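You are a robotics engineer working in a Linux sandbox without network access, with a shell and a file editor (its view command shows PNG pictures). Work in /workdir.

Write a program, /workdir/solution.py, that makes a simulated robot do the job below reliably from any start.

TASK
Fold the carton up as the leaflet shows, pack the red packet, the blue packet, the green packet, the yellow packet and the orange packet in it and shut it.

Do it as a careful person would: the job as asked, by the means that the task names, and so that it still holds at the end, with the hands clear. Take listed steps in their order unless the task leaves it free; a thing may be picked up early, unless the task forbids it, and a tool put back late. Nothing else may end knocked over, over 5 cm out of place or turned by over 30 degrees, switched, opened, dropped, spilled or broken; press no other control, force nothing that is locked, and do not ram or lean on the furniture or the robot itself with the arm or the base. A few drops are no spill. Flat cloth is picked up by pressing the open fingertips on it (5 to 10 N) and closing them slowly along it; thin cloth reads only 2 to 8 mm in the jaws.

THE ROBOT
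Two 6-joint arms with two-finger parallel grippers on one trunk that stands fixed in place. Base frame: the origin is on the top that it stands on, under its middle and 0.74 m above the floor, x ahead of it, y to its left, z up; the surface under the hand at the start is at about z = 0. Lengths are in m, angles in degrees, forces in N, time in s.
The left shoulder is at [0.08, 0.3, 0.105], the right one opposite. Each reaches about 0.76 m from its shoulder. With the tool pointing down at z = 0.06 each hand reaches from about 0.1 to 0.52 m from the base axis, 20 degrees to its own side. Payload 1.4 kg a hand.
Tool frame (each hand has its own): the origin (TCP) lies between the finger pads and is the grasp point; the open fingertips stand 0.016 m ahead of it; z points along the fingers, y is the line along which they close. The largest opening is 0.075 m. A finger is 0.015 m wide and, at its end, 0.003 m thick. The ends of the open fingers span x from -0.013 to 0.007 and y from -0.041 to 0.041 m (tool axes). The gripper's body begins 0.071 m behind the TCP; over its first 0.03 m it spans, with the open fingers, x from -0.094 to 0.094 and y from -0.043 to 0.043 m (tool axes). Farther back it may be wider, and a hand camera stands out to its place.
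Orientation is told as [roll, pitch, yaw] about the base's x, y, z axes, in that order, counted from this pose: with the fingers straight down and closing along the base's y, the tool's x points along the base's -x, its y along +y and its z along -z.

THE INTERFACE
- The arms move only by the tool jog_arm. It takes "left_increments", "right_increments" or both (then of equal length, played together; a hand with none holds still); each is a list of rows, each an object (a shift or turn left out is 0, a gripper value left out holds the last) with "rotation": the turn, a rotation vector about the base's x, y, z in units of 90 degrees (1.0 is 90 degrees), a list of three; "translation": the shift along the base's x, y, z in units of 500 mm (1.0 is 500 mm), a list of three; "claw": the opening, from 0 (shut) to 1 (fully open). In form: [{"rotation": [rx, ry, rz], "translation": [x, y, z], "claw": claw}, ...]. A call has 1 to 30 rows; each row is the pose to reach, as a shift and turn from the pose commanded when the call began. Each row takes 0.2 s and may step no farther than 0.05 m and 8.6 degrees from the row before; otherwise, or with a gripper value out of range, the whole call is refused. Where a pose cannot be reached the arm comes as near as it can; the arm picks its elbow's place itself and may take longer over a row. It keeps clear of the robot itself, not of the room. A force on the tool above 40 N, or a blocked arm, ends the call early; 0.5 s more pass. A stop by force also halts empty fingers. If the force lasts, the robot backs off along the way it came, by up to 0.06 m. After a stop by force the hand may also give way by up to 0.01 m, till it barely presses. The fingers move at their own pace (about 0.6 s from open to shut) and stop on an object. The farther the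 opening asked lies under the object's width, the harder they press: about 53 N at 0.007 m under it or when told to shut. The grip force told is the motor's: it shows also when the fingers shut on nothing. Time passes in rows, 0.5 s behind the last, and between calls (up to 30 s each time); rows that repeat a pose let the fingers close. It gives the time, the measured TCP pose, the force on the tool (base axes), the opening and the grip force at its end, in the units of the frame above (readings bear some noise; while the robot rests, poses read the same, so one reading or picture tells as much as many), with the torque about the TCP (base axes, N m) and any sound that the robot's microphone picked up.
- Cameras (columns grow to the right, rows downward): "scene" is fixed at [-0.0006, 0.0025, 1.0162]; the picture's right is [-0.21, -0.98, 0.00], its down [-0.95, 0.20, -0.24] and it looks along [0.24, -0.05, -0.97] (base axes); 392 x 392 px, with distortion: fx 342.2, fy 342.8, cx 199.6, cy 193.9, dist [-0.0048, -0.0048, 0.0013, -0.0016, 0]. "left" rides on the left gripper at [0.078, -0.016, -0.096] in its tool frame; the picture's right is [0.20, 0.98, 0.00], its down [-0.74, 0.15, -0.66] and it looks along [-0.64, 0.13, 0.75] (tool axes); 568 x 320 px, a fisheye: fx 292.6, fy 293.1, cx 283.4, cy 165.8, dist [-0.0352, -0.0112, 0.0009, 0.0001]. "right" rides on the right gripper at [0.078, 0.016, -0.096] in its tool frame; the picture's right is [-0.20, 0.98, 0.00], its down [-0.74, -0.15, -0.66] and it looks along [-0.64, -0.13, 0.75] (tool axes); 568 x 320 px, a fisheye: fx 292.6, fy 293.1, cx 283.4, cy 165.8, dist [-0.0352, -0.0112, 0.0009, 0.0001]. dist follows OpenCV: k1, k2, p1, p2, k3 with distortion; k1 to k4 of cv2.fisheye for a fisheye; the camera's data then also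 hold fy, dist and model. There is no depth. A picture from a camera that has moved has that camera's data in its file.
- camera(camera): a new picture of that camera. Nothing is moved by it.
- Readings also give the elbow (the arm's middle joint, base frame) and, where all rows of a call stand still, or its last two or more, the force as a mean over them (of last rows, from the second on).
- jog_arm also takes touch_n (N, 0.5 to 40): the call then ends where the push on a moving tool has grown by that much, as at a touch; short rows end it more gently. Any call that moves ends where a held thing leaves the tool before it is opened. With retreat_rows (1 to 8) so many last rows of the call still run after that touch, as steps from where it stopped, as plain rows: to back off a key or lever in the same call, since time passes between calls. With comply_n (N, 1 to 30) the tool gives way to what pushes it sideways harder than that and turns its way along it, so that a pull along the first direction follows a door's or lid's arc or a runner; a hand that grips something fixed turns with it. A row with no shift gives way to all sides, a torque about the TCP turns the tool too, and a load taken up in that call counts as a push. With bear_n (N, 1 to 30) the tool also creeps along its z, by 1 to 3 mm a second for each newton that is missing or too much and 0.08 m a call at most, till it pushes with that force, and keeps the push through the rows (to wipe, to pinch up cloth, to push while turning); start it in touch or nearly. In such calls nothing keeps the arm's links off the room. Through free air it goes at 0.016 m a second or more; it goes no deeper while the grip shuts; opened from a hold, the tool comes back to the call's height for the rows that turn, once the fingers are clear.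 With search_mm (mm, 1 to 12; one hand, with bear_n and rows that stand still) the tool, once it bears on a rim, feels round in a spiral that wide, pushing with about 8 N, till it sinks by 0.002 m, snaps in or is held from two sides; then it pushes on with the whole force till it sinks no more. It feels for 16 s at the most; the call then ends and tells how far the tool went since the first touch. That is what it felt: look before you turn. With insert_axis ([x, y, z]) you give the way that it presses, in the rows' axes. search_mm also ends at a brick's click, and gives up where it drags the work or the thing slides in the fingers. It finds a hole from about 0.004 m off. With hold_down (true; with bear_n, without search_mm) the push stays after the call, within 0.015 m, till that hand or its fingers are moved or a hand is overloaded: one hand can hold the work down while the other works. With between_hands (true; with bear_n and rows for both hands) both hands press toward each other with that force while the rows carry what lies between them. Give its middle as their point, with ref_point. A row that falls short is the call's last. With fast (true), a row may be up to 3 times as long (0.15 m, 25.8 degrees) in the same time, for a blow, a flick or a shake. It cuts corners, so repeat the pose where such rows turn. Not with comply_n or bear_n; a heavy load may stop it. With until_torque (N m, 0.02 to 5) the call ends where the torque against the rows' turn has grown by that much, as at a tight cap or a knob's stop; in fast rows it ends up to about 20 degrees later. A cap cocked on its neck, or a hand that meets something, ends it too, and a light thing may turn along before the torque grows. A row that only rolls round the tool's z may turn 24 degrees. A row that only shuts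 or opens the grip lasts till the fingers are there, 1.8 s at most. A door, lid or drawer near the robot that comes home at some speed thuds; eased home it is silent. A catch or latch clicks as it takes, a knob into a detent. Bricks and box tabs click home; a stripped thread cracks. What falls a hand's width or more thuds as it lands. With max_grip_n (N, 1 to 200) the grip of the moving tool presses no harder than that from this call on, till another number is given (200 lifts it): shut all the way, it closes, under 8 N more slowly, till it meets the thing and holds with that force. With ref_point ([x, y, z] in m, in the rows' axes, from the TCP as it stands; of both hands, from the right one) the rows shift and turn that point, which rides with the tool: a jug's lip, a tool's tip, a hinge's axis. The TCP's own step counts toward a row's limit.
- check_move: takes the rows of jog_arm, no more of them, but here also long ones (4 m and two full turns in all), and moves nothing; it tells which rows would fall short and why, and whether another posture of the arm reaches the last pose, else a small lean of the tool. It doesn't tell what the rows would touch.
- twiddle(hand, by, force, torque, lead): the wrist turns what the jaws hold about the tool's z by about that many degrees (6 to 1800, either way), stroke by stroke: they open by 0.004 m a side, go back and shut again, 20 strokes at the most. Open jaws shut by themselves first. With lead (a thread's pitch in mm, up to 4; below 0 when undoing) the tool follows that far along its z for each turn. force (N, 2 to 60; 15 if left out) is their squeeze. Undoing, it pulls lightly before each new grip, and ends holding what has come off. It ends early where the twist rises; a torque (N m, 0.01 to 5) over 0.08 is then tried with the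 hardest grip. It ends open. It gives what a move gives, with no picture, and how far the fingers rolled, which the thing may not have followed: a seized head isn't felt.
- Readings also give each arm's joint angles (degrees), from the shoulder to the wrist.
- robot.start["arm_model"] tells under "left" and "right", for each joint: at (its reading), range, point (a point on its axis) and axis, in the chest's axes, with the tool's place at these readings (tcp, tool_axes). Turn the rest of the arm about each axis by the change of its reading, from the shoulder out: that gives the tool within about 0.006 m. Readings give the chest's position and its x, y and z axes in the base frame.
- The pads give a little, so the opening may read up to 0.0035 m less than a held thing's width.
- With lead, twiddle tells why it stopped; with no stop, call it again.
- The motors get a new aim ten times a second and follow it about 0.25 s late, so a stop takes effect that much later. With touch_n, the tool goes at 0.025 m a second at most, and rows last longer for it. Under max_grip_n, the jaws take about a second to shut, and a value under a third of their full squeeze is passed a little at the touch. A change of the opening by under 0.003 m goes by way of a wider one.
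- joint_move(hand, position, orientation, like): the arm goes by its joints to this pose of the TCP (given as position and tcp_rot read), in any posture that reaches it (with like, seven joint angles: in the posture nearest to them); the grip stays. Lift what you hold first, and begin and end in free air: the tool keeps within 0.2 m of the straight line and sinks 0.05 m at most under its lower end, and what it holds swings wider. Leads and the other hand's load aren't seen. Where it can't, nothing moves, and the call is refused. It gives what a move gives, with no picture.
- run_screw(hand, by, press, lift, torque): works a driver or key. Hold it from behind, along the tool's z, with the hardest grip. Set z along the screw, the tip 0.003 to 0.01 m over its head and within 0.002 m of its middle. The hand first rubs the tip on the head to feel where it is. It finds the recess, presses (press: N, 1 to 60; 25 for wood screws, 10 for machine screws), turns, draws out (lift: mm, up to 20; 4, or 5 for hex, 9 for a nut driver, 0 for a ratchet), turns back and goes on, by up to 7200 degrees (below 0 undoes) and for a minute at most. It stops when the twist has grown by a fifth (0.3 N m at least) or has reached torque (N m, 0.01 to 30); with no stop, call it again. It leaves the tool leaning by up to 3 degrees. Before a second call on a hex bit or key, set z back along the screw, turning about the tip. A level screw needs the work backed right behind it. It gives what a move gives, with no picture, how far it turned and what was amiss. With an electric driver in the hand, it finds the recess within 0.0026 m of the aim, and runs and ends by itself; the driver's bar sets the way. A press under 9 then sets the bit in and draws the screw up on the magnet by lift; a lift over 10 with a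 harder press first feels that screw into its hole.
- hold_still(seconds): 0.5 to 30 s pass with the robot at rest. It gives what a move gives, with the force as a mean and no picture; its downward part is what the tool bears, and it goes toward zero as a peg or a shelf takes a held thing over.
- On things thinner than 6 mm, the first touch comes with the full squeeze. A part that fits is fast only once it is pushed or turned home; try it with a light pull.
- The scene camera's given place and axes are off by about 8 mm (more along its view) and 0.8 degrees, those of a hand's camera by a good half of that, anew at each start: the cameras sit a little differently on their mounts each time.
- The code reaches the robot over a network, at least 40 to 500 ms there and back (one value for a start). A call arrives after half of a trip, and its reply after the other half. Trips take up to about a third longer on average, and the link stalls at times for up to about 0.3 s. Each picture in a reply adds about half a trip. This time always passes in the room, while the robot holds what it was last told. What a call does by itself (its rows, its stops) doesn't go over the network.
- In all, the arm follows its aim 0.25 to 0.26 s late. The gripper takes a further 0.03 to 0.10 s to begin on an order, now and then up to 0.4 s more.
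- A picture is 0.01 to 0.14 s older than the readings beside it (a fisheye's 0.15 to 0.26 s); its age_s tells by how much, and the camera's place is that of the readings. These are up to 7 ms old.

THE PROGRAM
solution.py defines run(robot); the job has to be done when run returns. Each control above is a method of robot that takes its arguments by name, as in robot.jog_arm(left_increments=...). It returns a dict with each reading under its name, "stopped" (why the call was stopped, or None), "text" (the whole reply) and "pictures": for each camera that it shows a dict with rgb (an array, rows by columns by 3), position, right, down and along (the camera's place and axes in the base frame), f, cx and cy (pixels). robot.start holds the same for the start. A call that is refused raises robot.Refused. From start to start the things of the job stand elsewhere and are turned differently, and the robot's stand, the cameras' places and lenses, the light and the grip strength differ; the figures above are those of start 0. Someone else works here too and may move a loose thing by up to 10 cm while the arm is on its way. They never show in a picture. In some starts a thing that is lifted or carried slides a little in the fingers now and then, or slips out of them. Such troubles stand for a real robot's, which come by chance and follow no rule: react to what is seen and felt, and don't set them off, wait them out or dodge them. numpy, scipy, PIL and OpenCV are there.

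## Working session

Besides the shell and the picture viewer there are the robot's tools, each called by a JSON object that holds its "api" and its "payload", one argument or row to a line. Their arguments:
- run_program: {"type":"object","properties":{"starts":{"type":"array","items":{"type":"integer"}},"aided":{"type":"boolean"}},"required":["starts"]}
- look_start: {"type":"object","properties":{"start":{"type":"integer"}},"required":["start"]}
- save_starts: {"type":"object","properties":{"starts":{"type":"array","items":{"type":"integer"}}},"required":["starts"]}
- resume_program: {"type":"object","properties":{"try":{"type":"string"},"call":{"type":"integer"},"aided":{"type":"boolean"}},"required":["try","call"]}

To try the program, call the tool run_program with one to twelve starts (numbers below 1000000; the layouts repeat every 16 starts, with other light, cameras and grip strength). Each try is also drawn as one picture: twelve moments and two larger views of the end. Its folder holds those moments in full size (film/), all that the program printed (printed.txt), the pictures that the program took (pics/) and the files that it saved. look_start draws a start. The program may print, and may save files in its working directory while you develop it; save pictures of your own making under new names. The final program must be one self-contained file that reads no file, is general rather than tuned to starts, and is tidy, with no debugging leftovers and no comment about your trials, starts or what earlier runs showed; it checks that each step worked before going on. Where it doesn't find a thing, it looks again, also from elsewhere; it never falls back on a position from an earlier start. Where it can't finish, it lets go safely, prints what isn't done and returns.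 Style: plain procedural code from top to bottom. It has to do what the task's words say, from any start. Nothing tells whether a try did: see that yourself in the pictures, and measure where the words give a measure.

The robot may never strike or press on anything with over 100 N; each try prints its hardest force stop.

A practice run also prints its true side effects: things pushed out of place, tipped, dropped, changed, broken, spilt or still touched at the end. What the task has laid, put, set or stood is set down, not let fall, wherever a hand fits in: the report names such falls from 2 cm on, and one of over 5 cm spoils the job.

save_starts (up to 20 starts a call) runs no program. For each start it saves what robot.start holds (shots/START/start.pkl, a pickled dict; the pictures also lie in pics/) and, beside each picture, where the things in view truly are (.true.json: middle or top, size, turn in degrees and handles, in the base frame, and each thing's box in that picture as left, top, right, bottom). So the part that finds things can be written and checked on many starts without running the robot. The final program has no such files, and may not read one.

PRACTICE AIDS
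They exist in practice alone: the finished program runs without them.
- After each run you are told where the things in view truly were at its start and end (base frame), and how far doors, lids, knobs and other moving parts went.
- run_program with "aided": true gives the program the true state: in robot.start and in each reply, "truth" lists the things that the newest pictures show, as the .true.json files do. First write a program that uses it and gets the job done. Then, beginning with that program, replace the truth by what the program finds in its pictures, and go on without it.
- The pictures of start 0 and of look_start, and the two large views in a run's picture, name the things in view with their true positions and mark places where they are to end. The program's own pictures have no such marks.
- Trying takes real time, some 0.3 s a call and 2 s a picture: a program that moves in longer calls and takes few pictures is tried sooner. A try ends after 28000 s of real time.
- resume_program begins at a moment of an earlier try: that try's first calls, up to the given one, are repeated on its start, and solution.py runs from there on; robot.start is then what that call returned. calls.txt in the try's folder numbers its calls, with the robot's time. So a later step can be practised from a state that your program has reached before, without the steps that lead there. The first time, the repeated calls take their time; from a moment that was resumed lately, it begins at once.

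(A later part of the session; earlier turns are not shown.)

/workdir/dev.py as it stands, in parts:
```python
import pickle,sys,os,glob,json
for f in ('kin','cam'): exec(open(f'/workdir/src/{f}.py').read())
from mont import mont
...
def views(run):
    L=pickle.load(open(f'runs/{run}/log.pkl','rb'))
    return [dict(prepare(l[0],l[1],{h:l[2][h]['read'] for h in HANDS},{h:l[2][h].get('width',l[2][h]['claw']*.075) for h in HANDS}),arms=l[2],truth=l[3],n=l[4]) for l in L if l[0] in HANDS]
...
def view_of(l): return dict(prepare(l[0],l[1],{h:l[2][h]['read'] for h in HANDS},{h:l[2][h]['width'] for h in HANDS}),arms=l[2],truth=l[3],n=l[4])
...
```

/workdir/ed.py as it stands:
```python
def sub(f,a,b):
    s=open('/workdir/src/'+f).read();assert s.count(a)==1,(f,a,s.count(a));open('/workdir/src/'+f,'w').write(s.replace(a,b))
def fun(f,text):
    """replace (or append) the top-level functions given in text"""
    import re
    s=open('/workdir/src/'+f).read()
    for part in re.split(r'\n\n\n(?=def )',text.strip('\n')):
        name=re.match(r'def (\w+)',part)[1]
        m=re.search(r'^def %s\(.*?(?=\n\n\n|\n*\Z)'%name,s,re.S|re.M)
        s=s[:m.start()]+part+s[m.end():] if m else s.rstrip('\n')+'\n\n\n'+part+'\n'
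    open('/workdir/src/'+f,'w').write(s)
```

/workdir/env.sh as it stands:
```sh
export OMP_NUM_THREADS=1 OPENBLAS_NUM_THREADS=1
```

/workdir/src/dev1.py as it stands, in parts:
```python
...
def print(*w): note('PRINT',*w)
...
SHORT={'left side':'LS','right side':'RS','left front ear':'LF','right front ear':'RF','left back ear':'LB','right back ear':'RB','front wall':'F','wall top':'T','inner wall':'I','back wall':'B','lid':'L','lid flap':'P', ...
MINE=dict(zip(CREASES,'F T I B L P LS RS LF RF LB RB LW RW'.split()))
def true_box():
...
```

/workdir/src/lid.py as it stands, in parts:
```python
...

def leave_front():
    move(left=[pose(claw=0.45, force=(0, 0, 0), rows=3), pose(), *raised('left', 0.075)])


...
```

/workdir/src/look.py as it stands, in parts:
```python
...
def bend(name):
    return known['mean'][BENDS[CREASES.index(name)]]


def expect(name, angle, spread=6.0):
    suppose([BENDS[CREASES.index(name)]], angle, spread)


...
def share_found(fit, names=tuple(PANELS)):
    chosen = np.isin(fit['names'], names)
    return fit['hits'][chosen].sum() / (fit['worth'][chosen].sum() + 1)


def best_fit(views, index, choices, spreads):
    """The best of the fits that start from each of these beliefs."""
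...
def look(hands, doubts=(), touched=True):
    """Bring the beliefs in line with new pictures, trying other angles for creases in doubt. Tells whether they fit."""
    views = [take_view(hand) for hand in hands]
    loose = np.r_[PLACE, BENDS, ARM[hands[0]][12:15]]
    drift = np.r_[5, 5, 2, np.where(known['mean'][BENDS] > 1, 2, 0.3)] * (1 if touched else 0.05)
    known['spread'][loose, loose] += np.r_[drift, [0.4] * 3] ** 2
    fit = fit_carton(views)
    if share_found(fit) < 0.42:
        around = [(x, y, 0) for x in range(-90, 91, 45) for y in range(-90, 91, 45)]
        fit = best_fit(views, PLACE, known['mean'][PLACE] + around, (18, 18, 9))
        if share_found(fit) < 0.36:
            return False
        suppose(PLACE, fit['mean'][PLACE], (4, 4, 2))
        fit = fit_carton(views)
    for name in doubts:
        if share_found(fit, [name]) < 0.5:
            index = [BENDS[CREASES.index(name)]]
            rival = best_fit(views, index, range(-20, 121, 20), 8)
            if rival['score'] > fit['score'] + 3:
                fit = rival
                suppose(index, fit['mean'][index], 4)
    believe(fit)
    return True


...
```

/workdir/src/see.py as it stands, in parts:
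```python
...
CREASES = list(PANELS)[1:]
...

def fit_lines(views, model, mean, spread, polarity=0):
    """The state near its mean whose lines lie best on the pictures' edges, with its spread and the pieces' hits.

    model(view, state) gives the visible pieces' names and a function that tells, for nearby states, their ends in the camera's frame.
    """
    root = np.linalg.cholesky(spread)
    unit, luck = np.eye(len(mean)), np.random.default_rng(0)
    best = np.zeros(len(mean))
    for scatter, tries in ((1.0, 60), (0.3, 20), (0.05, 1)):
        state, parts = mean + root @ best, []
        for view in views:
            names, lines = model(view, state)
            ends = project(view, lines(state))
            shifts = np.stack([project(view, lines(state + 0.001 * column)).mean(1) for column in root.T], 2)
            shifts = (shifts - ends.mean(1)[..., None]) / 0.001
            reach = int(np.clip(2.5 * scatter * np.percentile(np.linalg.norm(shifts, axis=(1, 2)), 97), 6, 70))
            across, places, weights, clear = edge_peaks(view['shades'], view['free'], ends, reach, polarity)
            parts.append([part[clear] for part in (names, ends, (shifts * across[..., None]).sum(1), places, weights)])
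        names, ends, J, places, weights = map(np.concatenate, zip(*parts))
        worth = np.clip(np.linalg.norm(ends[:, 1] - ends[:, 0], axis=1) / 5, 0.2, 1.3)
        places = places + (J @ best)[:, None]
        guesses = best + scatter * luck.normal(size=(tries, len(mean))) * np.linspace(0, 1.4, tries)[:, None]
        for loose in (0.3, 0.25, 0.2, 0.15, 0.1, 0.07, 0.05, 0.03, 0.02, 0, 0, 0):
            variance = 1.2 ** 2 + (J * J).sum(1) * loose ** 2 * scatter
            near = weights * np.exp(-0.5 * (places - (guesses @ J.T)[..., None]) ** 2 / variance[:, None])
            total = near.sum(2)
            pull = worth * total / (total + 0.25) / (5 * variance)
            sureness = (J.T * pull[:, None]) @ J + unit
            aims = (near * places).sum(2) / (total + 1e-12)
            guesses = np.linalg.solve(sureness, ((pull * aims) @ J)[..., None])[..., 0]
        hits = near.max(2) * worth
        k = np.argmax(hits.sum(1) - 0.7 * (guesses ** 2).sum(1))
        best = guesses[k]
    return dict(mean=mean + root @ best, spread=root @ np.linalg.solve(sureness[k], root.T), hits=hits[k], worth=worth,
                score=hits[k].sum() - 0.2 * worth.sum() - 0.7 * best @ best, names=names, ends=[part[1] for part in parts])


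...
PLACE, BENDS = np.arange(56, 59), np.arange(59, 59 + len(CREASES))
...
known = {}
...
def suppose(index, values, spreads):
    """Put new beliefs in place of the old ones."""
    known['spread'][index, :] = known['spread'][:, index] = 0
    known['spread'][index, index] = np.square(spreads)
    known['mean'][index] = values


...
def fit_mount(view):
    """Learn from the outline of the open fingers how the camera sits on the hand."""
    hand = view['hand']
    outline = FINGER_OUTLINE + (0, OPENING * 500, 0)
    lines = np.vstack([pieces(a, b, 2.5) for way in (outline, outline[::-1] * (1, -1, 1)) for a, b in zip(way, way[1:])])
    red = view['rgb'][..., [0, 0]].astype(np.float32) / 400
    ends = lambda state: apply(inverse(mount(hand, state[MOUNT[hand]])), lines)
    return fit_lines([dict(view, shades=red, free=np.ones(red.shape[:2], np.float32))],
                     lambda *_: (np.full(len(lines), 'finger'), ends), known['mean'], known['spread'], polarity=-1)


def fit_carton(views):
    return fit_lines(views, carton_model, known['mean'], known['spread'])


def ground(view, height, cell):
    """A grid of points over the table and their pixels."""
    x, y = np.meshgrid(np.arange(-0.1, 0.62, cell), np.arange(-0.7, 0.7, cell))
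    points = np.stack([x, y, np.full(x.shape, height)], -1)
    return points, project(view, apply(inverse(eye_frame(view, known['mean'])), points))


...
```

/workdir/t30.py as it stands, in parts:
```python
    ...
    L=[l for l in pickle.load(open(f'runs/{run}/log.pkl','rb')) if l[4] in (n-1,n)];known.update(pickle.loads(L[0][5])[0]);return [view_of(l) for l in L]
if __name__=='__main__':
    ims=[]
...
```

{"api": "run_program", "payload": {
  "starts": [0,2,6,7,9,13],
  "aided": true
}}

```text
start 0: the program ran to its end; ended at 679 s after 198 calls; force stops 0; side effects: none; picture: runs/058_start0/film.png
truly, at the start (base frame, m): carton middle [0.17, -0.045, 0.002], turned -119.0 degrees; red packet middle [0.272, 0.208, 0.019], turned 167.0 degrees; carton inside top [0.172, -0.046, 0.003], turned -119.0 degrees; blue packet middle [0.343, 0.248, 0.018], turned 167.0 degrees; green packet middle [0.297, 0.315, 0.019], turned 167.0 degrees; yellow packet middle [0.265, -0.42, 0.018], turned 93.0 degrees; orange packet middle [0.343, -0.375, 0.018], turned 93.0 degrees; left order board middle [0.314, 0.255, 0.005], turned 77.0 degrees; carton lid flap middle [0.391, -0.169, 0.002], turned to 0.0 degrees (shut 90.0, open 0.0); right order board middle [0.304, -0.398, 0.005], turned 3.0 degrees; carton right lid wing middle [0.271, -0.226, 0.002], turned to 0.0 degrees (shut 90.0, open 0.0); carton lid middle [0.322, -0.13, 0.002], turned to -0.0 degrees (shut 90.0, open 0.0); carton right back ear middle [0.19, -0.192, 0.002], turned to 0.0 degrees (shut 90.0, open 0.0); carton back wall middle [0.248, -0.089, 0.002], turned to -0.0 degrees (shut 90.0, open 0.0); carton left lid wing middle [0.377, -0.036, 0.002], turned to 0.0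 degrees (shut 90.0, open 0.0); orange t-shirt middle [0.411, 0.579, 0.035], its own corners (two of the hem, then the upper outer ends) [[0.383, 0.545, 0.006], [0.394, 0.603, 0.005], [0.379, 0.665, 0.005], [0.448, 0.531, 0.005]], the middle of its top edge [0.427, 0.635, 0.026], 20% lying open
truly, at the end (base frame, m): carton middle [0.273, 0.019, 0.002], turned 163.0 degrees; red packet middle [0.272, 0.208, 0.019], turned 167.0 degrees; carton inside top [0.273, 0.017, 0.003], turned 163.0 degrees; blue packet middle [0.343, 0.248, 0.018], turned 167.0 degrees; green packet middle [0.297, 0.315, 0.019], turned 167.0 degrees; yellow packet middle [0.265, -0.42, 0.018], turned 93.0 degrees; orange packet middle [0.343, -0.375, 0.018], turned 93.0 degrees; carton lid flap middle [0.21, -0.194, 0.088], turned to 61.7 degrees (shut 90.0, open 0.0); carton wall top middle [0.291, 0.079, 0.047], turned to 81.7 degrees (shut 90.0, open 0.0); carton right side middle [0.18, 0.046, 0.024], turned to 88.8 degrees (shut 90.0, open 0.0); carton left lid wing middle [0.315, -0.161, 0.061], turned to 90.8 degrees (shut 90.0, open 0.0); carton front wall middle [0.292, 0.083, 0.024], turned to 89.4 degrees (shut 90.0, open 0.0); carton inner wall middle [0.29, 0.076, 0.025], turned to 97.3 degrees (shut 90.0, open 0.0); carton lid middle [0.226, -0.139, 0.045], turned to -0.1 degrees (shut 90.0, open 0.0); right order board middle [0.304, -0.398, 0.005], turned 3.0 degrees; carton right back ear middle [0.186, -0.022, 0.024], turned to 88.6 degrees (shut 90.0, open 0.0)
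truly, parts that move: carton lid flap turns from 90 (shut) to 0 (open) degrees: 0 at the start, -17.7 to 108.9 on the way, 61.7 at the end; carton right lid wing turns from 90 (shut) to 0 (open) degrees: 0 at the start, 0 to 155.5 on the way, 89.9 at the end; carton lid turns from 90 (shut) to 0 (open) degrees: -0 at the start, -0.1 to 12.3 on the way, -0.1 at the end; carton right back ear turns from 90 (shut) to 0 (open) degrees: 0 at the start, -45.5 to 153 on the way, 88.6 at the end; carton back wall turns from 90 (shut) to 0 (open) degrees: -0 at the start, -1 to 42.7 on the way, 42.7 at the end; carton left lid wing turns from 90 (shut) to 0 (open) degrees: 0 at the start, 0 to 157.1 on the way, 90.8 at the end; carton left side turns from 90 (shut) to 0 (open) degrees: 0 at the start, 0 to 149.3 on the way, 88.8 at the end; carton left front ear turns from 90 (shut) to 0 (open) degrees: -0 at the start, -38.7 to 153.6 on the way, 89.6 at the end

start 2: the program ran to its end; ended at 427 s after 135 calls; force stops 0; side effects: none; picture: runs/058_start2/film.png
truly, at the start (base frame, m): carton middle [0.186, -0.055, 0.002], turned -77.0 degrees; red packet middle [0.377, 0.264, 0.019], turned -55.0 degrees; blue packet middle [0.298, 0.282, 0.018], turned -55.0 degrees; green packet middle [0.287, 0.201, 0.019], turned -55.0 degrees; yellow packet middle [0.268, -0.389, 0.018], turned 110.0 degrees; orange packet middle [0.33, -0.324, 0.018], turned 110.0 degrees; left order board middle [0.315, 0.257, 0.005], turned -145.0 degrees; right order board middle [0.299, -0.357, 0.005], turned 20.0 degrees; carton right lid wing middle [0.382, -0.122, 0.002], turned to 0.0 degrees (shut 90.0, open 0.0); carton right back ear middle [0.299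, -0.152, 0.002], turned to 0.0 degrees (shut 90.0, open 0.0); carton left lid wing middle [0.334, 0.09, 0.002], turned to 0.0 degrees (shut 90.0, open 0.0); carton right side middle [0.212, -0.171, 0.002], turned to 0.0 degrees (shut 90.0, open 0.0); carton leaflet middle [0.577, -0.096, 0.133], turned -92.0 degrees; carton left back ear middle [0.246, 0.08, 0.002], turned to 0.0 degrees (shut 90.0, open 0.0); orange t-shirt middle [0.411, 0.579, 0.035], its own corners (two of the hem, then the upper outer ends) [[0.383, 0.545, 0.006], [0.394, 0.603, 0.005], [0.379, 0.665, 0.005], [0.448, 0.531, 0.005]], the middle of its top edge [0.427, 0.635, 0.026], 20% lying open; carton lid middle [0.355, -0.017, 0.002], turned to -0.0 degrees (shut 90.0, open 0.0)
truly, at the end (base frame, m): carton middle [0.174, -0.032, 0.002], turned -90.0 degrees; red packet middle [0.377, 0.264, 0.019], turned -55.0 degrees; carton inside top [0.176, -0.032, 0.003], turned -90.0 degrees; blue packet middle [0.298, 0.282, 0.018], turned -55.0 degrees; green packet middle [0.287, 0.201, 0.019], turned -55.0 degrees; yellow packet middle [0.268, -0.389, 0.018], turned 110.0 degrees; orange packet middle [0.33, -0.324, 0.018], turned 110.0 degrees; carton left side middle [0.174, 0.088, 0.002], turned to 0.0 degrees (shut 90.0, open 0.0); carton left back ear middle [0.262, 0.088, 0.002], turned to 0.2 degrees (shut 90.0, open 0.0); carton left front ear middle [0.082, 0.087, 0.002], turned to 0.1 degrees (shut 90.0, open 0.0); right order board middle [0.299, -0.357, 0.005], turned 20.0 degrees; carton back wall middle [0.263, -0.031, 0.002], turned to -0.0 degrees (shut 90.0, open 0.0); carton left lid wing middle [0.35, 0.078, 0.002], turned to 0.3 degrees (shut 90.0, open 0.0); carton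 front wall middle [0.085, -0.032, 0.002], turned to 0.1 degrees (shut 90.0, open 0.0); carton right back ear middle [0.263, -0.15, 0.002], turned to 0.1 degrees (shut 90.0, open 0.0); carton wall top middle [0.059, -0.032, 0.002], turned to -0.0 degrees (shut 90.0, open 0.0)
truly, parts that move: carton right lid wing turns from 90 (shut) to 0 (open) degrees: 0 at the start, 0 to 0.2 on the way, 0.1 at the end; carton right back ear turns from 90 (shut) to 0 (open) degrees: 0 at the start, 0 to 0.1 on the way, 0.1 at the end; carton left lid wing turns from 90 (shut) to 0 (open) degrees: 0 at the start, 0 to 0.4 on the way, 0.3 at the end; carton right side turns from 90 (shut) to 0 (open) degrees: 0 at the start, 0 to 0.2 on the way, 0.2 at the end; carton left back ear turns from 90 (shut) to 0 (open) degrees: 0 at the start, 0 to 0.3 on the way, 0.2 at the end; carton lid turns from 90 (shut) to 0 (open) degrees: -0 at the start, -0 to -0 on the way, 0 at the end; carton left side turns from 90 (shut) to 0 (open) degrees: 0 at the start, 0 to 14.6 on the way, 0 at the end; carton left front ear turns from 90 (shut) to 0 (open) degrees: -0 at the start, -0 to 0.1 on the way, 0.1 at the end

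start 6: the program ran to its end; ended at 542 s after 184 calls; force stops 0; side effects: none; picture: runs/058_start6/film.png
truly, at the start (base frame, m): carton middle [0.171, -0.059, 0.002], turned -94.0 degrees; red packet middle [0.337, 0.302, 0.019], turned -28.0 degrees; carton inside top [0.173, -0.06, 0.003], turned -94.0 degrees; blue packet middle [0.259, 0.282, 0.018], turned -28.0 degrees; green packet middle [0.285, 0.205, 0.019], turned -28.0 degrees; yellow packet middle [0.287, -0.288, 0.018], turned 12.0 degrees; orange packet middle [0.343, -0.358, 0.018], turned 12.0 degrees; right order board middle [0.315, -0.323, 0.005], turned -78.0 degrees; left order board middle [0.285, 0.268, 0.005], turned -118.0 degrees; carton right lid wing middle [0.338, -0.181, 0.002], turned to 0.0 degrees (shut 90.0, open 0.0); carton right back ear middle [0.25, -0.185, 0.002], turned to 0.0 degrees (shut 90.0, open 0.0); carton lid flap middle [0.423, -0.079, 0.002], turned to 0.0 degrees (shut 90.0, open 0.0); carton lid middle [0.344, -0.073, 0.002], turned to -0.0 degrees (shut 90.0, open 0.0); carton left lid wing middle [0.355, 0.036, 0.002], turned to 0.0 degrees (shut 90.0, open 0.0); carton right side middle [0.162, -0.178, 0.002], turned to 0.0 degrees (shut 90.0, open 0.0); carton back wall middle [0.26, -0.066, 0.002], turned to -0.0 degrees (shut 90.0, open 0.0)
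truly, at the end (base frame, m): carton middle [0.273, 0.024, 0.002], turned 164.0 degrees; red packet middle [0.337, 0.302, 0.019], turned -28.0 degrees; carton inside top [0.273, 0.022, 0.003], turned 164.0 degrees; blue packet middle [0.259, 0.282, 0.018], turned -28.0 degrees; green packet middle [0.285, 0.209, 0.019], turned -25.0 degrees; yellow packet middle [0.269, -0.302, 0.018], turned 8.0 degrees; orange packet middle [0.343, -0.358, 0.018], turned 12.0 degrees; carton lid flap middle [0.211, -0.19, 0.085], turned to 61.5 degrees (shut 90.0, open 0.0); carton wall top middle [0.291, 0.085, 0.047], turned to 80.3 degrees (shut 90.0, open 0.0); carton right side middle [0.18, 0.051, 0.024], turned to 88.8 degrees (shut 90.0, open 0.0); carton left lid wing middle [0.316, -0.156, 0.059], turned to 90.9 degrees (shut 90.0, open 0.0); carton front wall middle [0.292, 0.088, 0.024], turned to 89.4 degrees (shut 90.0, open 0.0); carton inner wall middle [0.29, 0.081, 0.026], turned to 98.6 degrees (shut 90.0, open 0.0); right order board middle [0.315, -0.323, 0.005], turned -78.0 degrees; carton lid middle [0.227, -0.134, 0.043], turned to -0.1 degrees (shut 90.0, open 0.0); left order board middle [0.285, 0.268, 0.005], turned -118.0 degrees
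truly, parts that move: carton right lid wing turns from 90 (shut) to 0 (open) degrees: 0 at the start, 0 to 155.7 on the way, 89.4 at the end; carton right back ear turns from 90 (shut) to 0 (open) degrees: 0 at the start, -46.8 to 152.3 on the way, 86.9 at the end; carton lid flap turns from 90 (shut) to 0 (open) degrees: 0 at the start, -16.7 to 109.3 on the way, 61.5 at the end; carton lid turns from 90 (shut) to 0 (open) degrees: -0 at the start, -0.1 to 12.4 on the way, -0.1 at the end; carton left lid wing turns from 90 (shut) to 0 (open) degrees: 0 at the start, 0 to 158 on the way, 90.9 at the end; carton right side turns from 90 (shut) to 0 (open) degrees: 0 at the start, 0 to 151.4 on the way, 88.8 at the end; carton back wall turns from 90 (shut) to 0 (open) degrees: -0 at the start, -1 to 42.8 on the way, 41.5 at the end; carton left side turns from 90 (shut) to 0 (open) degrees: 0 at the start, 0 to 148.2 on the way, 88.8 at the end

start 7: the program ran to its end; ended at 406 s after 140 calls; force stops 0; side effects: none; picture: runs/058_start7/film.png
truly, at the start (base frame, m): carton middle [0.213, -0.088, 0.002], turned -56.0 degrees; red packet middle [0.311, 0.195, 0.019], turned -168.0 degrees; carton inside top [0.214, -0.087, 0.003], turned -56.0 degrees; blue packet middle [0.358, 0.261, 0.018], turned -168.0 degrees; green packet middle [0.288, 0.303, 0.019], turned -168.0 degrees; yellow packet middle [0.37, -0.449, 0.018], turned -115.0 degrees; orange packet middle [0.281, -0.452, 0.018], turned -115.0 degrees; left order board middle [0.329, 0.255, 0.005], turned 102.0 degrees; right order board middle [0.326, -0.451, 0.005], turned 155.0 degrees; carton left lid wing middle [0.299, 0.1, 0.002], turned to 0.0 degrees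 (shut 90.0, open 0.0); carton lid flap middle [0.423, 0.053, 0.002], turned to 0.0 degrees (shut 90.0, open 0.0); carton right front ear middle [0.203, -0.238, 0.002], turned to -0.0 degrees (shut 90.0, open 0.0); orange t-shirt middle [0.411, 0.579, 0.035], its own corners (two of the hem, then the upper outer ends) [[0.383, 0.545, 0.006], [0.394, 0.603, 0.005], [0.379, 0.665, 0.005], [0.448, 0.531, 0.005]], the middle of its top edge [0.427, 0.635, 0.026], 20% lying open; blue washing tub middle [0.4, 0.58, 0.035], turned -90.0 degrees; carton lid middle [0.357, 0.008, 0.002], turned to -0.0 degrees (shut 90.0, open 0.0); carton left back ear middle [0.22, 0.06, 0.002], turned to 0.0 degrees (shut 90.0, open 0.0)
truly, at the end (base frame, m): carton middle [0.183, -0.033, 0.002], turned -89.0 degrees; red packet middle [0.311, 0.195, 0.019], turned -168.0 degrees; carton inside top [0.185, -0.033, 0.003], turned -89.0 degrees; blue packet middle [0.358, 0.261, 0.018], turned -168.0 degrees; green packet middle [0.288, 0.303, 0.019], turned -168.0 degrees; yellow packet middle [0.37, -0.449, 0.018], turned -115.0 degrees; orange packet middle [0.281, -0.452, 0.018], turned -115.0 degrees; carton left side middle [0.181, 0.086, 0.002], turned to 0.1 degrees (shut 90.0, open 0.0); carton left back ear middle [0.269, 0.087, 0.002], turned to 0.2 degrees (shut 90.0, open 0.0); carton left front ear middle [0.089, 0.084, 0.002], turned to 0.1 degrees (shut 90.0, open 0.0); carton back wall middle [0.272, -0.032, 0.002], turned to 0.0 degrees (shut 90.0, open 0.0); carton left lid wing middle [0.357, 0.079, 0.002], turned to 0.4 degrees (shut 90.0, open 0.0); carton front wall middle [0.094, -0.035, 0.002], turned to 0.1 degrees (shut 90.0, open 0.0); carton right back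 ear middle [0.274, -0.151, 0.002], turned to 0.2 degrees (shut 90.0, open 0.0); carton right side middle [0.185, -0.152, 0.002], turned to 0.2 degrees (shut 90.0, open 0.0); carton wall top middle [0.068, -0.035, 0.002], turned to -0.0 degrees (shut 90.0, open 0.0)
truly, parts that move: carton left lid wing turns from 90 (shut) to 0 (open) degrees: 0 at the start, 0 to 0.5 on the way, 0.4 at the end; carton lid flap turns from 90 (shut) to 0 (open) degrees: 0 at the start, 0 to 0.5 on the way, 0.4 at the end; carton right front ear turns from 90 (shut) to 0 (open) degrees: -0 at the start, -0 to 0.1 on the way, 0.1 at the end; carton lid turns from 90 (shut) to 0 (open) degrees: -0 at the start, -0 to 0.1 on the way, 0 at the end; carton left back ear turns from 90 (shut) to 0 (open) degrees: 0 at the start, 0 to 0.2 on the way, 0.2 at the end; carton left side turns from 90 (shut) to 0 (open) degrees: 0 at the start, 0 to 13.7 on the way, 0.1 at the end; carton right side turns from 90 (shut) to 0 (open) degrees: 0 at the start, 0 to 0.2 on the way, 0.2 at the end; carton back wall turns from 90 (shut) to 0 (open) degrees: -0 at the start, -0 to 0.1 on the way, 0 at the end

start 9: the program ran to its end; ended at 617 s after 198 calls; force stops 0; side effects: none; picture: runs/058_start9/film.png
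truly, at the start (base frame, m): carton middle [0.186, 0.096, 0.002], turned -120.0 degrees; red packet middle [0.124, 0.522, 0.019], turned 98.0 degrees; blue packet middle [0.187, 0.471, 0.018], turned 98.0 degrees; green packet middle [0.232, 0.538, 0.019], turned 98.0 degrees; yellow packet middle [0.326, -0.287, 0.018], turned 130.0 degrees; orange packet middle [0.361, -0.204, 0.018], turned 130.0 degrees; right order board middle [0.344, -0.246, 0.005], turned 40.0 degrees; carton left back ear middle [0.322, 0.156, 0.002], turned to 0.0 degrees (shut 90.0, open 0.0); carton leaflet middle [0.616, 0.262, 0.133], turned -82.0 degrees; carton left side middle [0.245, 0.2, 0.002], turned to 0.0 degrees (shut 90.0, open 0.0); carton left lid wing middle [0.393, 0.104, 0.002], turned to 0.0 degrees (shut 90.0, open 0.0); carton left front ear middle [0.165, 0.245, 0.002], turned to -0.0 degrees (shut 90.0, open 0.0); carton right lid wing middle [0.286, -0.085, 0.002], turned to 0.0 degrees (shut 90.0, open 0.0); carton lid flap middle [0.406, -0.028, 0.002], turned to 0.0 degrees (shut 90.0, open 0.0); carton back wall middle [0.264, 0.052, 0.002], turned to -0.0 degrees (shut 90.0, open 0.0); carton lid middle [0.337, 0.011, 0.002], turned to -0.0 degrees (shut 90.0, open 0.0)
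truly, at the end (base frame, m): carton middle [0.271, 0.022, 0.002], turned 164.0 degrees; red packet middle [0.124, 0.522, 0.019], turned 98.0 degrees; carton inside top [0.271, 0.02, 0.003], turned 164.0 degrees; blue packet middle [0.187, 0.471, 0.018], turned 98.0 degrees; green packet middle [0.232, 0.538, 0.019], turned 98.0 degrees; yellow packet middle [0.323, -0.295, 0.018], turned 137.0 degrees; orange packet middle [0.305, -0.245, 0.018], turned 137.0 degrees; carton lid flap middle [0.209, -0.193, 0.084], turned to 61.4 degrees (shut 90.0, open 0.0); carton wall top middle [0.289, 0.083, 0.047], turned to 77.7 degrees (shut 90.0, open 0.0); carton right side middle [0.178, 0.049, 0.024], turned to 88.7 degrees (shut 90.0, open 0.0); carton left lid wing middle [0.314, -0.158, 0.059], turned to 90.9 degrees (shut 90.0, open 0.0); carton front wall middle [0.29, 0.086, 0.024], turned to 89.4 degrees (shut 90.0, open 0.0); carton inner wall middle [0.288, 0.079, 0.026], turned to 101.1 degrees (shut 90.0, open 0.0); right order board middle [0.347, -0.249, 0.005], turned 39.0 degrees; carton lid middle [0.225, -0.136, 0.043], turned to -0.1 degrees (shut 90.0, open 0.0); carton right back ear middle [0.185, -0.019, 0.025], turned to 88.6 degrees (shut 90.0, open 0.0)
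truly, parts that move: carton left back ear turns from 90 (shut) to 0 (open) degrees: 0 at the start, -69.5 to 153.2 on the way, 87.8 at the end; carton left side turns from 90 (shut) to 0 (open) degrees: 0 at the start, 0 to 158 on the way, 88.3 at the end; carton left lid wing turns from 90 (shut) to 0 (open) degrees: 0 at the start, 0 to 158 on the way, 90.9 at the end; carton left front ear turns from 90 (shut) to 0 (open) degrees: -0 at the start, -81.9 to -0 on the way, -68 at the end; carton right lid wing turns from 90 (shut) to 0 (open) degrees: 0 at the start, 0 to 155.5 on the way, 89.2 at the end; carton lid flap turns from 90 (shut) to 0 (open) degrees: 0 at the start, -20.6 to 109.1 on the way, 61.4 at the end; carton back wall turns from 90 (shut) to 0 (open) degrees: -0 at the start, -0.7 to 42.4 on the way, 42 at the end; carton lid turns from 90 (shut) to 0 (open) degrees: -0 at the start, -1.9 to 9.3 on the way, -0.1 at the end

start 13: the program ran to its end; ended at 618 s after 183 calls; force stops 0; side effects: none; picture: runs/058_start13/film.png
truly, at the start (base frame, m): carton middle [0.177, -0.131, 0.002], turned -98.0 degrees; red packet middle [0.413, 0.19, 0.019], turned -113.0 degrees; carton inside top [0.179, -0.131, 0.003], turned -98.0 degrees; blue packet middle [0.386, 0.267, 0.018], turned -113.0 degrees; green packet middle [0.312, 0.233, 0.019], turned -113.0 degrees; yellow packet middle [0.203, -0.433, 0.018], turned 74.0 degrees; orange packet middle [0.291, -0.418, 0.018], turned 74.0 degrees; left order board middle [0.374, 0.239, 0.005], turned 157.0 degrees; right order board middle [0.247, -0.425, 0.005], turned -16.0 degrees; carton right back ear middle [0.25, -0.26, 0.002], turned to 0.0 degrees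 (shut 90.0, open 0.0); carton right side middle [0.162, -0.249, 0.002], turned to 0.0 degrees (shut 90.0, open 0.0); orange t-shirt middle [0.411, 0.579, 0.035], its own corners (two of the hem, then the upper outer ends) [[0.383, 0.545, 0.006], [0.394, 0.603, 0.005], [0.379, 0.665, 0.005], [0.448, 0.531, 0.005]], the middle of its top edge [0.427, 0.635, 0.026], 20% lying open; blue washing tub middle [0.4, 0.58, 0.035], turned -90.0 degrees; carton right lid wing middle [0.338, -0.261, 0.002], turned to 0.0 degrees (shut 90.0, open 0.0); carton right front ear middle [0.071, -0.237, 0.002], turned to -0.0 degrees (shut 90.0, open 0.0); carton left back ear middle [0.281, -0.024, 0.002], turned to 0.0 degrees (shut 90.0, open 0.0)
truly, at the end (base frame, m): carton middle [0.269, 0.023, 0.002], turned 164.0 degrees; red packet middle [0.413, 0.191, 0.019], turned -113.0 degrees; carton inside top [0.269, 0.022, 0.003], turned 164.0 degrees; blue packet middle [0.386, 0.268, 0.018], turned -113.0 degrees; green packet middle [0.312, 0.234, 0.019], turned -113.0 degrees; yellow packet middle [0.203, -0.433, 0.018], turned 74.0 degrees; orange packet middle [0.291, -0.418, 0.018], turned 74.0 degrees; carton lid flap middle [0.209, -0.19, 0.087], turned to 62.1 degrees (shut 90.0, open 0.0); carton wall top middle [0.287, 0.084, 0.047], turned to 79.9 degrees (shut 90.0, open 0.0); carton right side middle [0.176, 0.05, 0.024], turned to 88.8 degrees (shut 90.0, open 0.0); carton left lid wing middle [0.314, -0.156, 0.061], turned to 91.0 degrees (shut 90.0, open 0.0); carton front wall middle [0.288, 0.088, 0.024], turned to 89.4 degrees (shut 90.0, open 0.0); carton inner wall middle [0.286, 0.081, 0.026], turned to 99.0 degrees (shut 90.0, open 0.0); carton lid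 middle [0.224, -0.135, 0.044], turned to -0.2 degrees (shut 90.0, open 0.0); right order board middle [0.247, -0.425, 0.005], turned -16.0 degrees; carton right back ear middle [0.183, -0.019, 0.024], turned to 88.8 degrees (shut 90.0, open 0.0)
truly, parts that move: carton right back ear turns from 90 (shut) to 0 (open) degrees: 0 at the start, -45.7 to 153.4 on the way, 88.8 at the end; carton right side turns from 90 (shut) to 0 (open) degrees: 0 at the start, 0 to 151.1 on the way, 88.8 at the end; carton right lid wing turns from 90 (shut) to 0 (open) degrees: 0 at the start, 0 to 144.9 on the way, 83.4 at the end; carton right front ear turns from 90 (shut) to 0 (open) degrees: -0 at the start, -45.8 to 152.2 on the way, 89.6 at the end; carton left back ear turns from 90 (shut) to 0 (open) degrees: 0 at the start, -44.3 to 153.7 on the way, 89.1 at the end; carton left side turns from 90 (shut) to 0 (open) degrees: 0 at the start, 0 to 150.8 on the way, 88.8 at the end; carton left front ear turns from 90 (shut) to 0 (open) degrees: -0 at the start, -44.3 to 154.6 on the way, 89.6 at the end; carton back wall turns from 90 (shut) to 0 (open) degrees: -0 at the start, -0.9 to 43.4 on the way, 43.4 at the end
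```

```bash
cd /workdir; cat > br.sh <<'E'
# one line per start: looks (share, doubted angles), prints and troubles
for r in runs/$1_*; do printf '%s: ' ${r#runs/}; sed -n "/${2:-lift_side}/,\$p" $r/notes.txt | awk '/LOOK/{printf "%s[%s]",$1,$4;for(i=8;i<NF;i++)printf " %s",$i;printf "; ";next} /left the tool/{printf "(left%s) ",$2;next} /PRINT|TROUBLE|!/{printf "\n  %s\n  ",substr($0,1,130)}'; echo; done
E
sh br.sh 058
```

```text
058_start0: 51[0.71] LS=87(+1); 
  PRINT raising the right side wall: the finger stuck under the wall
  67[0.73] RS=-1(-1); 
  PRINT raising the right side wall: the finger stuck under the wall
  83[0.74] RS=-1(-1); 100[0.72] RS=88(+1) RF=-6(+14); 108[0.69] LB=87(-1); 116[0.69] LF=88(-1); 124[0.69] RB=87(-2); 132[0.67] RF=91(+1); 140[0.67] F=26(+1); 147[0.65] F=16(-4) T=49(+10); 
     ! 154 jog_arm heard: click, click
  158[0.66] F=87(-2) I=99(+0); 169[0.68] B=44; 179[0.70] T=77(-5) P=0(+6) RW=92; 189[0.70] T=76(-6) P=0(+7) LW=87(-4); 198[0.72] T=75(-7) B=24 P=61(+0); 
058_start13: 51[0.73] LS=88(+1); 68[0.72] RS=1(+0); 85[0.73] RS=83(-4) RF=-7(+13); 93[0.71] LB=87(-2); 101[0.70] LF=90(+0); 109[0.68] RB=88(-1); 117[0.66] RF=87(-1); 125[0.67] F=24(+1); 132[0.72] F=15(-4) T=38(-1) I=6(+4); 
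     ! 139 jog_arm heard: click, click
  143[0.68] F=87(-2) I=99(+1); 154[0.68] B=45; 164[0.73] RW=85; 174[0.71] T=76(-4) P=0(+8) LW=90(-1); 183[0.67] T=74(-6) B=25 P=61(-2); 
058_start2: 
  PRINT raising the left side wall: the finger stuck under the wall
  50[0.70] LS=1(+1); 
  PRINT raising the left side wall: the finger stuck under the wall
  66[0.70] LS=1(+1); 
  PRINT raising the left side wall: the finger stuck under the wall
  82[0.71] LS=1(+1); 
  PRINT raising the left side wall: the finger stuck under the wall
  98[0.72] LS=1(+1); 
  PRINT raising the left side wall: the finger stuck under the wall
  114[0.72] LS=1(+1); 119[0.71]; 
  PRINT raising the left side wall: the finger stuck under the wall
  135[0.70] LS=1(+1); 
  TROUBLE raising the left side wall did not work
  
058_start6: 51[0.72] LS=86(+1); 68[0.73] RS=87(+1) RF=-7(+13); (left70) 78[0.71] LB=84(-3); 86[0.72] LF=88(+0); 94[0.71] RB=87(-1); 
     ! 96 jog_arm right hand out of reach, row 18 (row 18: the arm would meet the robot's body
  
     ! 99 jog_arm right hand out of reach, row 3 (row 3: the arm would meet the robot's body
  
     ! 102 jog_arm right hand out of reach, row 2 (row 2: the arm would meet the robot's body
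  110[0.69] RF=88(-1); 118[0.73] F=11(-1); 126[0.69] F=25(+0); 133[0.74] F=14(-5) T=50(+12); 
     ! 140 jog_arm heard: click, click
  144[0.69] F=87(-2) I=99(+1); 155[0.70] B=44; 165[0.72] T=77(-4) P=0(+5) RW=92; 175[0.72] T=75(-6) P=0(+6) LW=87(-3); 184[0.67] T=74(-7) B=23 P=60(-1); 
058_start7: 
  PRINT raising the left side wall: the finger stuck under the wall
  55[0.75] LS=1(+1); 
  PRINT raising the left side wall: the finger stuck under the wall
  71[0.75] LS=1(+1); 
  PRINT raising the left side wall: the finger stuck under the wall
  87[0.75] LS=1(+1); 
  PRINT raising the left side wall: the finger stuck under the wall
  103[0.75] LS=1(+1); 108[0.74]; 
  PRINT raising the left side wall: the finger stuck under the wall
  124[0.74] LS=1(+1); 
  PRINT raising the left side wall: the finger stuck under the wall
  140[0.75] LS=1(+0); 
  TROUBLE raising the left side wall did not work
  
058_start9: 56[0.64] LS=87(-3) LF=-6(+29) LB=-14(+22); 
  PRINT raising the right side wall: the finger stuck under the wall
  72[0.62] RS=4(+2) LB=-14(+22); 89[0.62] RS=88(+2) LB=-14(+21); 97[0.69] LF=-5(+31) LB=84(-4); 105[0.68] LF=92(+128); 113[0.67] RB=87(-2); 121[0.67] RF=89(+0); 129[0.64] F=-1(-1); 137[0.60] F=27(+1); 144[0.58] F=23(+3) T=33(-3); (left148) 
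     ! 154 jog_arm heard: click, click
  158[0.63] F=87(-2) I=99(+1); 169[0.64] B=45; 179[0.69] P=0(+5) RW=91; 189[0.69] P=0(+8) LW=88(-3); 198[0.68] B=24 P=61(+0); 
```

```bash
cd /workdir && for s in 2 7 0 13 6 9; do echo $s; grep -E "lift_side" runs/058_start$s/notes.txt | head -$([ $s = 0 -o $s = 13 -o $s = 9 ] && echo 8 || echo 2) | awk 'NR%3!=0' | sed 's/ [LR][FB]=[-0-9]*//g;s/ w[0-9/]*//g;s/lift_side//' | cut -c1-140; done; echo; for s in 3 7; do grep -E "lift_side" runs/055_start$s/notes.txt | head -2| sed 's/ w[0-9/]*//g;s/lift_side//'; done
```

```text
2
35  box=176,-37,2,2,0 | l -1,119,4 e-4,7,1 f0,2,13 | r -1,-40,0 e-3,-6,-5 f0,2,15
36  box=176,-38,2,2,0 LS=12 | l -1,98,12 e-3,-5,-6 f-4,20,-2 | r -1,-36,2 e-3,-3,-3 f2,-7,20
7
40  | l -11,115,4 e-4,4,0 f1,1,14 | r -15,-38,1 e-8,-3,-4 f0,-1,18
41  box=184,-31,2,1,0 LS=12 | l -10,96,11 e-3,-6,-6 f-4,20,-2 | r -11,-37,2 e-5,-3,-3 f1,-6,20
0
35  box=179,-20,2,-2,0 | l -7,112,4 e-3,4,0 f1,1,13 | r -6,-44,1 e-3,-6,-4 f2,4,13
36  box=180,-22,2,-2,0 LS=13 | l -7,95,12 e-1,-6,-6 f-3,19,-3 | r -7,-41,2 e-2,-5,-3 f1,-5,18
39  | l -8,114,4 e-2,3,0 f2,0,13 | r -8,-45,-2 e-4,-9,-7 f1,1,18
41  LS=8 | l 8,46,27 e13,-44,-1 f-2,4,0 | r -8,-42,0 e-3,-7,-5 f1,-1,17
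52  | l -8,41,-2 e-5,6,-7 f1,-3,18 | r -5,-117,4 e-3,-5,0 f2,-1,10
53  RS=14 | l -5,37,3 e-3,2,-2 f0,7,20 | r -3,-96,13 e0,6,-5 f-2,-19,-2
13
35  | l -4,113,4 e-4,6,0 f1,0,15 | r -2,-45,0 e-2,-6,-5 f1,3,15
36  LS=12 | l -2,91,12 e-1,-6,-6 f-3,20,-2 | r -2,-43,2 e-2,-4,-3 f-1,-6,20
39  | l -4,115,4 e-4,7,0 f3,-1,13 | r -2,-45,0 e-2,-7,-5 f2,1,18
41  LS=3 | l 10,40,27 e10,-48,-1 f-2,5,-1 | r -2,-43,0 e-2,-5,-5 f-1,-3,18
52  | l -7,41,-2 e-9,8,-7 f0,-4,16 | r -1,-118,4 e-3,-5,0 f0,-2,12
53  box=180,-29,2,2,0 RS=13 | l -6,36,3 e-6,4,-2 f-1,5,20 | r -2,-98,13 e-3,6,-5 f-4,-18,-2
6
35  | l -4,112,4 e-2,5,0 f1,1,14 | r -6,-46,-1 e-5,-7,-6 f0,2,17
36  LS=12 | l -5,89,12 e-4,-8,-6 f-2,19,-1 | r -6,-43,1 e-5,-4,-4 f-1,-6,20
9
40  | l -5,108,2 e-4,5,-2 f1,2,10 | r -4,-51,-1 e-4,-8,-6 f1,2,16
41  box=184,31,2,-1,0 LS=19 | l -2,93,13 e-1,-1,-4 f-3,19,-1 | r -3,-47,1 e-2,-5,-4 f0,-9,22
44  | l -7,109,3 e-5,5,-1 f1,1,10 | r -5,-50,-2 e-4,-8,-7 f0,1,17
46  LS=53 | l -5,81,26 e-3,-3,-2 f-3,9,0 | r -4,-48,0 e-3,-6,-5 f1,-3,19
57  | l -9,39,-1 e-6,6,-6 f-2,-5,15 | r -5,-116,4 e-4,-3,1 f1,0,12
58  box=185,32,2,-1,0 RS=12 | l -7,37,0 e-5,4,-5 f0,7,20 | r -3,-98,12 e-2,6,-6 f-3,-20,-2

36  | l -11,99,5 e-1,-7,1 f-3,19,5 | r -19,-42,-3 e-11,-8,-8 f-2,0,25
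38  box=189,19,2,-2,0 LS=33 | l -11,93,20 e0,-5,-7 f-2,16,2
41  box=184,-30,2,2,0 | l -9,96,6 e-3,-8,2 f-3,22,10 | r -19,-41,0 e-12,-5,-5 f-2,-1,26
43  box=185,-33,2,1,0 LS=7 | l 16,9,29 e25,-84,1 f-2,4,-1
```

```bash
cd /workdir && . ./env.sh && python3 - <<'E'
from ed import *
sub('see.py',"def fit_lines(views, model, mean, spread, polarity=0):","def fit_lines(views, model, mean, root, polarity=0):")
sub('see.py','''    """
    root = np.linalg.cholesky(spread)
    unit, luck = np.eye(len(mean)), np.random.default_rng(0)
    best = np.zeros(len(mean))
''','''    The columns of root are the ways in which the state may differ from its mean.
    """
    best = np.zeros(root.shape[1])
    unit, luck = np.eye(len(best)), np.random.default_rng(0)
''')
sub('see.py',"size=(tries, len(mean))","size=(tries, len(best))")
sub('see.py',"known['mean'], known['spread'], polarity=-1)","known['mean'], np.linalg.cholesky(known['spread']), -1)")
sub('see.py',"score=hits[k].sum() - 0.2 * worth.sum()","score=hits[k].sum() - 0.35 * worth.sum()")
fun('see.py','''
def fit_carton(views):
    return fit_lines(views, carton_model, known['mean'], np.linalg.cholesky(known['spread']))
''')
sub('see.py',"def ground(",'''def likeliest_angle(views, state, index):
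    """The angle of one crease that fits best, whatever was expected of it."""
    column = np.eye(len(state))[index]
    fits = [fit_lines(views, carton_model, np.where(column, angle, state), 9 * column[:, None]) for angle in range(-50, 125, 20)]
    return max(fits, key=lambda fit: fit['score'])['mean'][index]


def ground(''')
sub('look.py','''    for name in doubts:
        if share_found(fit, [name]) < 0.5:
            index = [BENDS[CREASES.index(name)]]
            rival = best_fit(views, index, range(-20, 121, 20), 8)
            if rival['score'] > fit['score'] + 3:
                fit = rival
                suppose(index, fit['mean'][index], 4)
''','''    for index in (BENDS[CREASES.index(name)] for name in doubts):
        angle = likeliest_angle(views, fit['mean'], index)
        if abs(angle - fit['mean'][index]) > 4:
            rival = best_fit(views, [index], [angle], 4)
            if rival['score'] > fit['score'] + 1:
                fit = rival
                suppose([index], fit['mean'][index], 4)
''')
E
cat > t32.py <<'E'
# replay looks offline: run(s), regex of the step before, doubts, optional wrong prior
from dev import *
import re
for f in ('mot','look'): exec(open(f'src/{f}.py').read())
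SH=dict(zip('F T I B L P LS RS LF RF LB RB LW RW'.split(),CREASES));TN={'F':'front wall','T':'wall top','I':'inner wall','B':'back wall','L':'lid','P':'lid flap','LW':'left lid wing','RW':'right lid wing'}
def looks(run,pat):
    last='';L=pickle.load(open(f'runs/{run}/log.pkl','rb'))
    for line in open(f'runs/{run}/notes.txt'):
        w=line.split()
        if w[1]=='LOOK':
            P=[l for l in L if l[4] in (int(w[0])-1,int(w[0]))]
            if re.search(pat,last) and len(P)==2: yield last,P
        elif w[0].isdigit() and w[1] not in ('rest','let_go','leave_front'): last=w[1]
def replay(P,doubts,prior={}):
    global take_view
    known.update(pickle.loads(P[0][5])[0])
    for k,v in prior.items(): expect(SH[k],v)
    V={l[0]:view_of(l) for l in P};take_view=V.get
    return look(list(V),[SH[k] for k in doubts])
def true(P,k): t=P[1][3].get(TN.get(k,SH[k]));return (round(t['now']),'' if t['n']>=P[0][4] else '?') if t else (0,'??')
if __name__=='__main__':
    for run in sys.argv[1].split():
        out=[]
        for last,P in looks(run,sys.argv[2]):
            t=time.time();D=sys.argv[3].split();replay(P,D,eval(sys.argv[4]))
            out.append('%d '%P[1][4]+' '.join('%s%d(%d%s)'%(k,round(bend(SH[k])),*true(P,k)) for k in D))
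        print(run,'; '.join(out),'%.0fs'%(time.time()-t),flush=True)
E
(python3 t32.py "058_start9 058_start0" fold_ear "LF RB RF" "dict(LF=88,RB=88,RF=88)" > /tmp/a &  python3 t32.py "058_start13 058_start6" fold_ear "LF RB RF" "dict(LF=88,RB=88,RF=88)" > /tmp/b; wait); cat /tmp/a /tmp/b
```

```text
058_start9 97 LF-38(-35) RB-19(-18?) RF-17(-18?); 105 LF-38(-36) RB-18(-18) RF-18(-18?); 113 LF-37(-36?) RB87(89) RF-18(-18); 121 LF-37(-36?) RB88(89) RF89(89) 6s
058_start0 108 LF-19(-17) RB-20(-20) RF-21(-20?); 116 LF89(89) RB-19(-20) RF-20(-20?); 124 LF88(89) RB86(89) RF-24(-20); 132 LF88(89) RB87(89) RF90(89) 9s
058_start13 93 LF-21(-20) RB-19(-20) RF-20(-20?); 101 LF90(90) RB-19(-20) RF-20(-20?); 109 LF90(90) RB88(89) RF-24(-20); 117 LF97(90) RB86(89) RF88(88) 8s
058_start6 78 LF-15(-15) RB-21(-21) RF-21(-21?); 86 LF88(88) RB-20(-21) RF-21(-21?); 94 LF89(88) RB87(88) RF-23(-21); 110 LF90(88) RB86(88) RF90(88) 7s
```

```bash
cd /workdir && . ./env.sh && (python3 t32.py "058_start9 058_start0" "raise_back|wing|flap" "B LW RW P" "dict(B=35,LW=88,RW=88,P=60)" > /tmp/a &  python3 t32.py "058_start13 055_start3" "raise_back|wing|flap" "B LW RW P" "dict(B=35,LW=88,RW=88,P=60)" > /tmp/b; wait); cat /tmp/a /tmp/b | cut -c1-230; for s in 6 9 0; do grep -E "swing_box" runs/058_start$s/notes.txt | head -4 | sed 's/ [a-z]*=[0-9]*,[-0-9]*,1[0-9],[-0-9,]*//g;s/ | r.*//'| cut -c1-140; done
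```

```text
058_start9 129 B35(10?) LW88(0) RW88(0?) P60(0); 137 B-49(11?) LW-49(0) RW-10(0?) P60(0); 169 B43(15?) LW89(0?) RW5(0) P2(0); 179 B41(42?) LW13(0) RW93(89?) P17(-6); 189 B41(42?) LW125(91) RW93(89?) P13(-8); 198 B24(42?) LW90(91) 
058_start0 140 B-49(0?) LW10(0?) RW-38(0?) P61(0); 169 B46(0?) LW-8(0?) RW-9(0) P-18(1); 179 B40(42?) LW7(0) RW94(90?) P8(-6); 189 B43(42?) LW87(91) RW92(90?) P2(-7); 198 B24(43?) LW90(91) RW92(90?) P61(62) 9s
058_start13 125 B-40(0?) LW-10(0) RW-54(0?) P-50(0); 154 B43(0?) LW5(0?) RW3(0) P5(1); 164 B41(43?) LW6(0) RW86(83?) P6(-1); 174 B46(42?) LW89(91) RW85(83?) P-14(-8); 183 B25(43?) LW90(91) RW86(83?) P61(62) 13s
055_start3 114 B-50(1?) LW-50(0) RW-29(0?) P-50(0); 150 B39(6?) LW86(0?) RW13(0) P25(1); 163 B40(6?) LW7(0) RW90(87?) P9(-1); 175 B43(6?) LW87(91) RW89(87?) P1(-7); 186 B25(43?) LW90(91) RW89(87?) P61(61); 194 B26(43?) LW90(91) RW
111 swing_box box=187,-29,2,4,0 LS=90 | l 4,88,21 e-1,-1,-1 f2,-1,5 w2/55
112 swing_box box=194,11,37,-43,32 B=-1 F=32 I=1 RW=1 T=2 | l -1,92,58 e-9,3,-10 f0,3,8 w2/55
114 swing_box F=15 LS=84 T=1 | l 13,92,46 e0,0,-2 f-4,-1,-2 w2/54
115 swing_box box=235,5,2,269,0 B=2 F=11 LS=86 RB=87 T=-1 | l 18,94,68 e1,0,-2 f-2,-1,-2 w30/0
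122 swing_box box=186,44,2,1,0 LS=90 | l 1,90,20 e-2,-1,-2 f0,2,5 w2/55
123 swing_box box=198,-3,53,-43,27 B=-1 F=4 I=10 LF=-5 LS=88 T=11 | l -6,91,68 e-2,-6,0 f3,-3,8 w2/55
125 swing_box box=217,-15,29,-43,5 B=2 F=1 I=1 LF=-16 LS=85 T=1 | l 9,91,53 e5,-1,4 f-3,1,-2 w2/55
126 swing_box box=244,3,2,270,0 B=10 F=0 LS=90 RB=88 T=0 | l 18,87,73 e2,2,3 f1,0,-1 w30/0
133 swing_box box=183,-14,2,-1,0 LS=89 | l -2,93,22 e-1,-2,0 f1,0,4 w2/53
134 swing_box box=203,-8,52,-43,50 B=-1 F=50 I=1 LF=88 LS=87 T=1 | l -17,94,65 e-6,-3,-2 f-2,1,10 w2/53
136 swing_box box=222,-22,27,-43,21 F=25 LS=88 | l -4,94,47 e0,0,-1 f-3,-1,-1 w2/53
137 swing_box box=237,-10,2,268,0 B=0 LS=87 RF=88 | l 1,92,69 e0,0,-1 f-1,0,-2 w30/0
```

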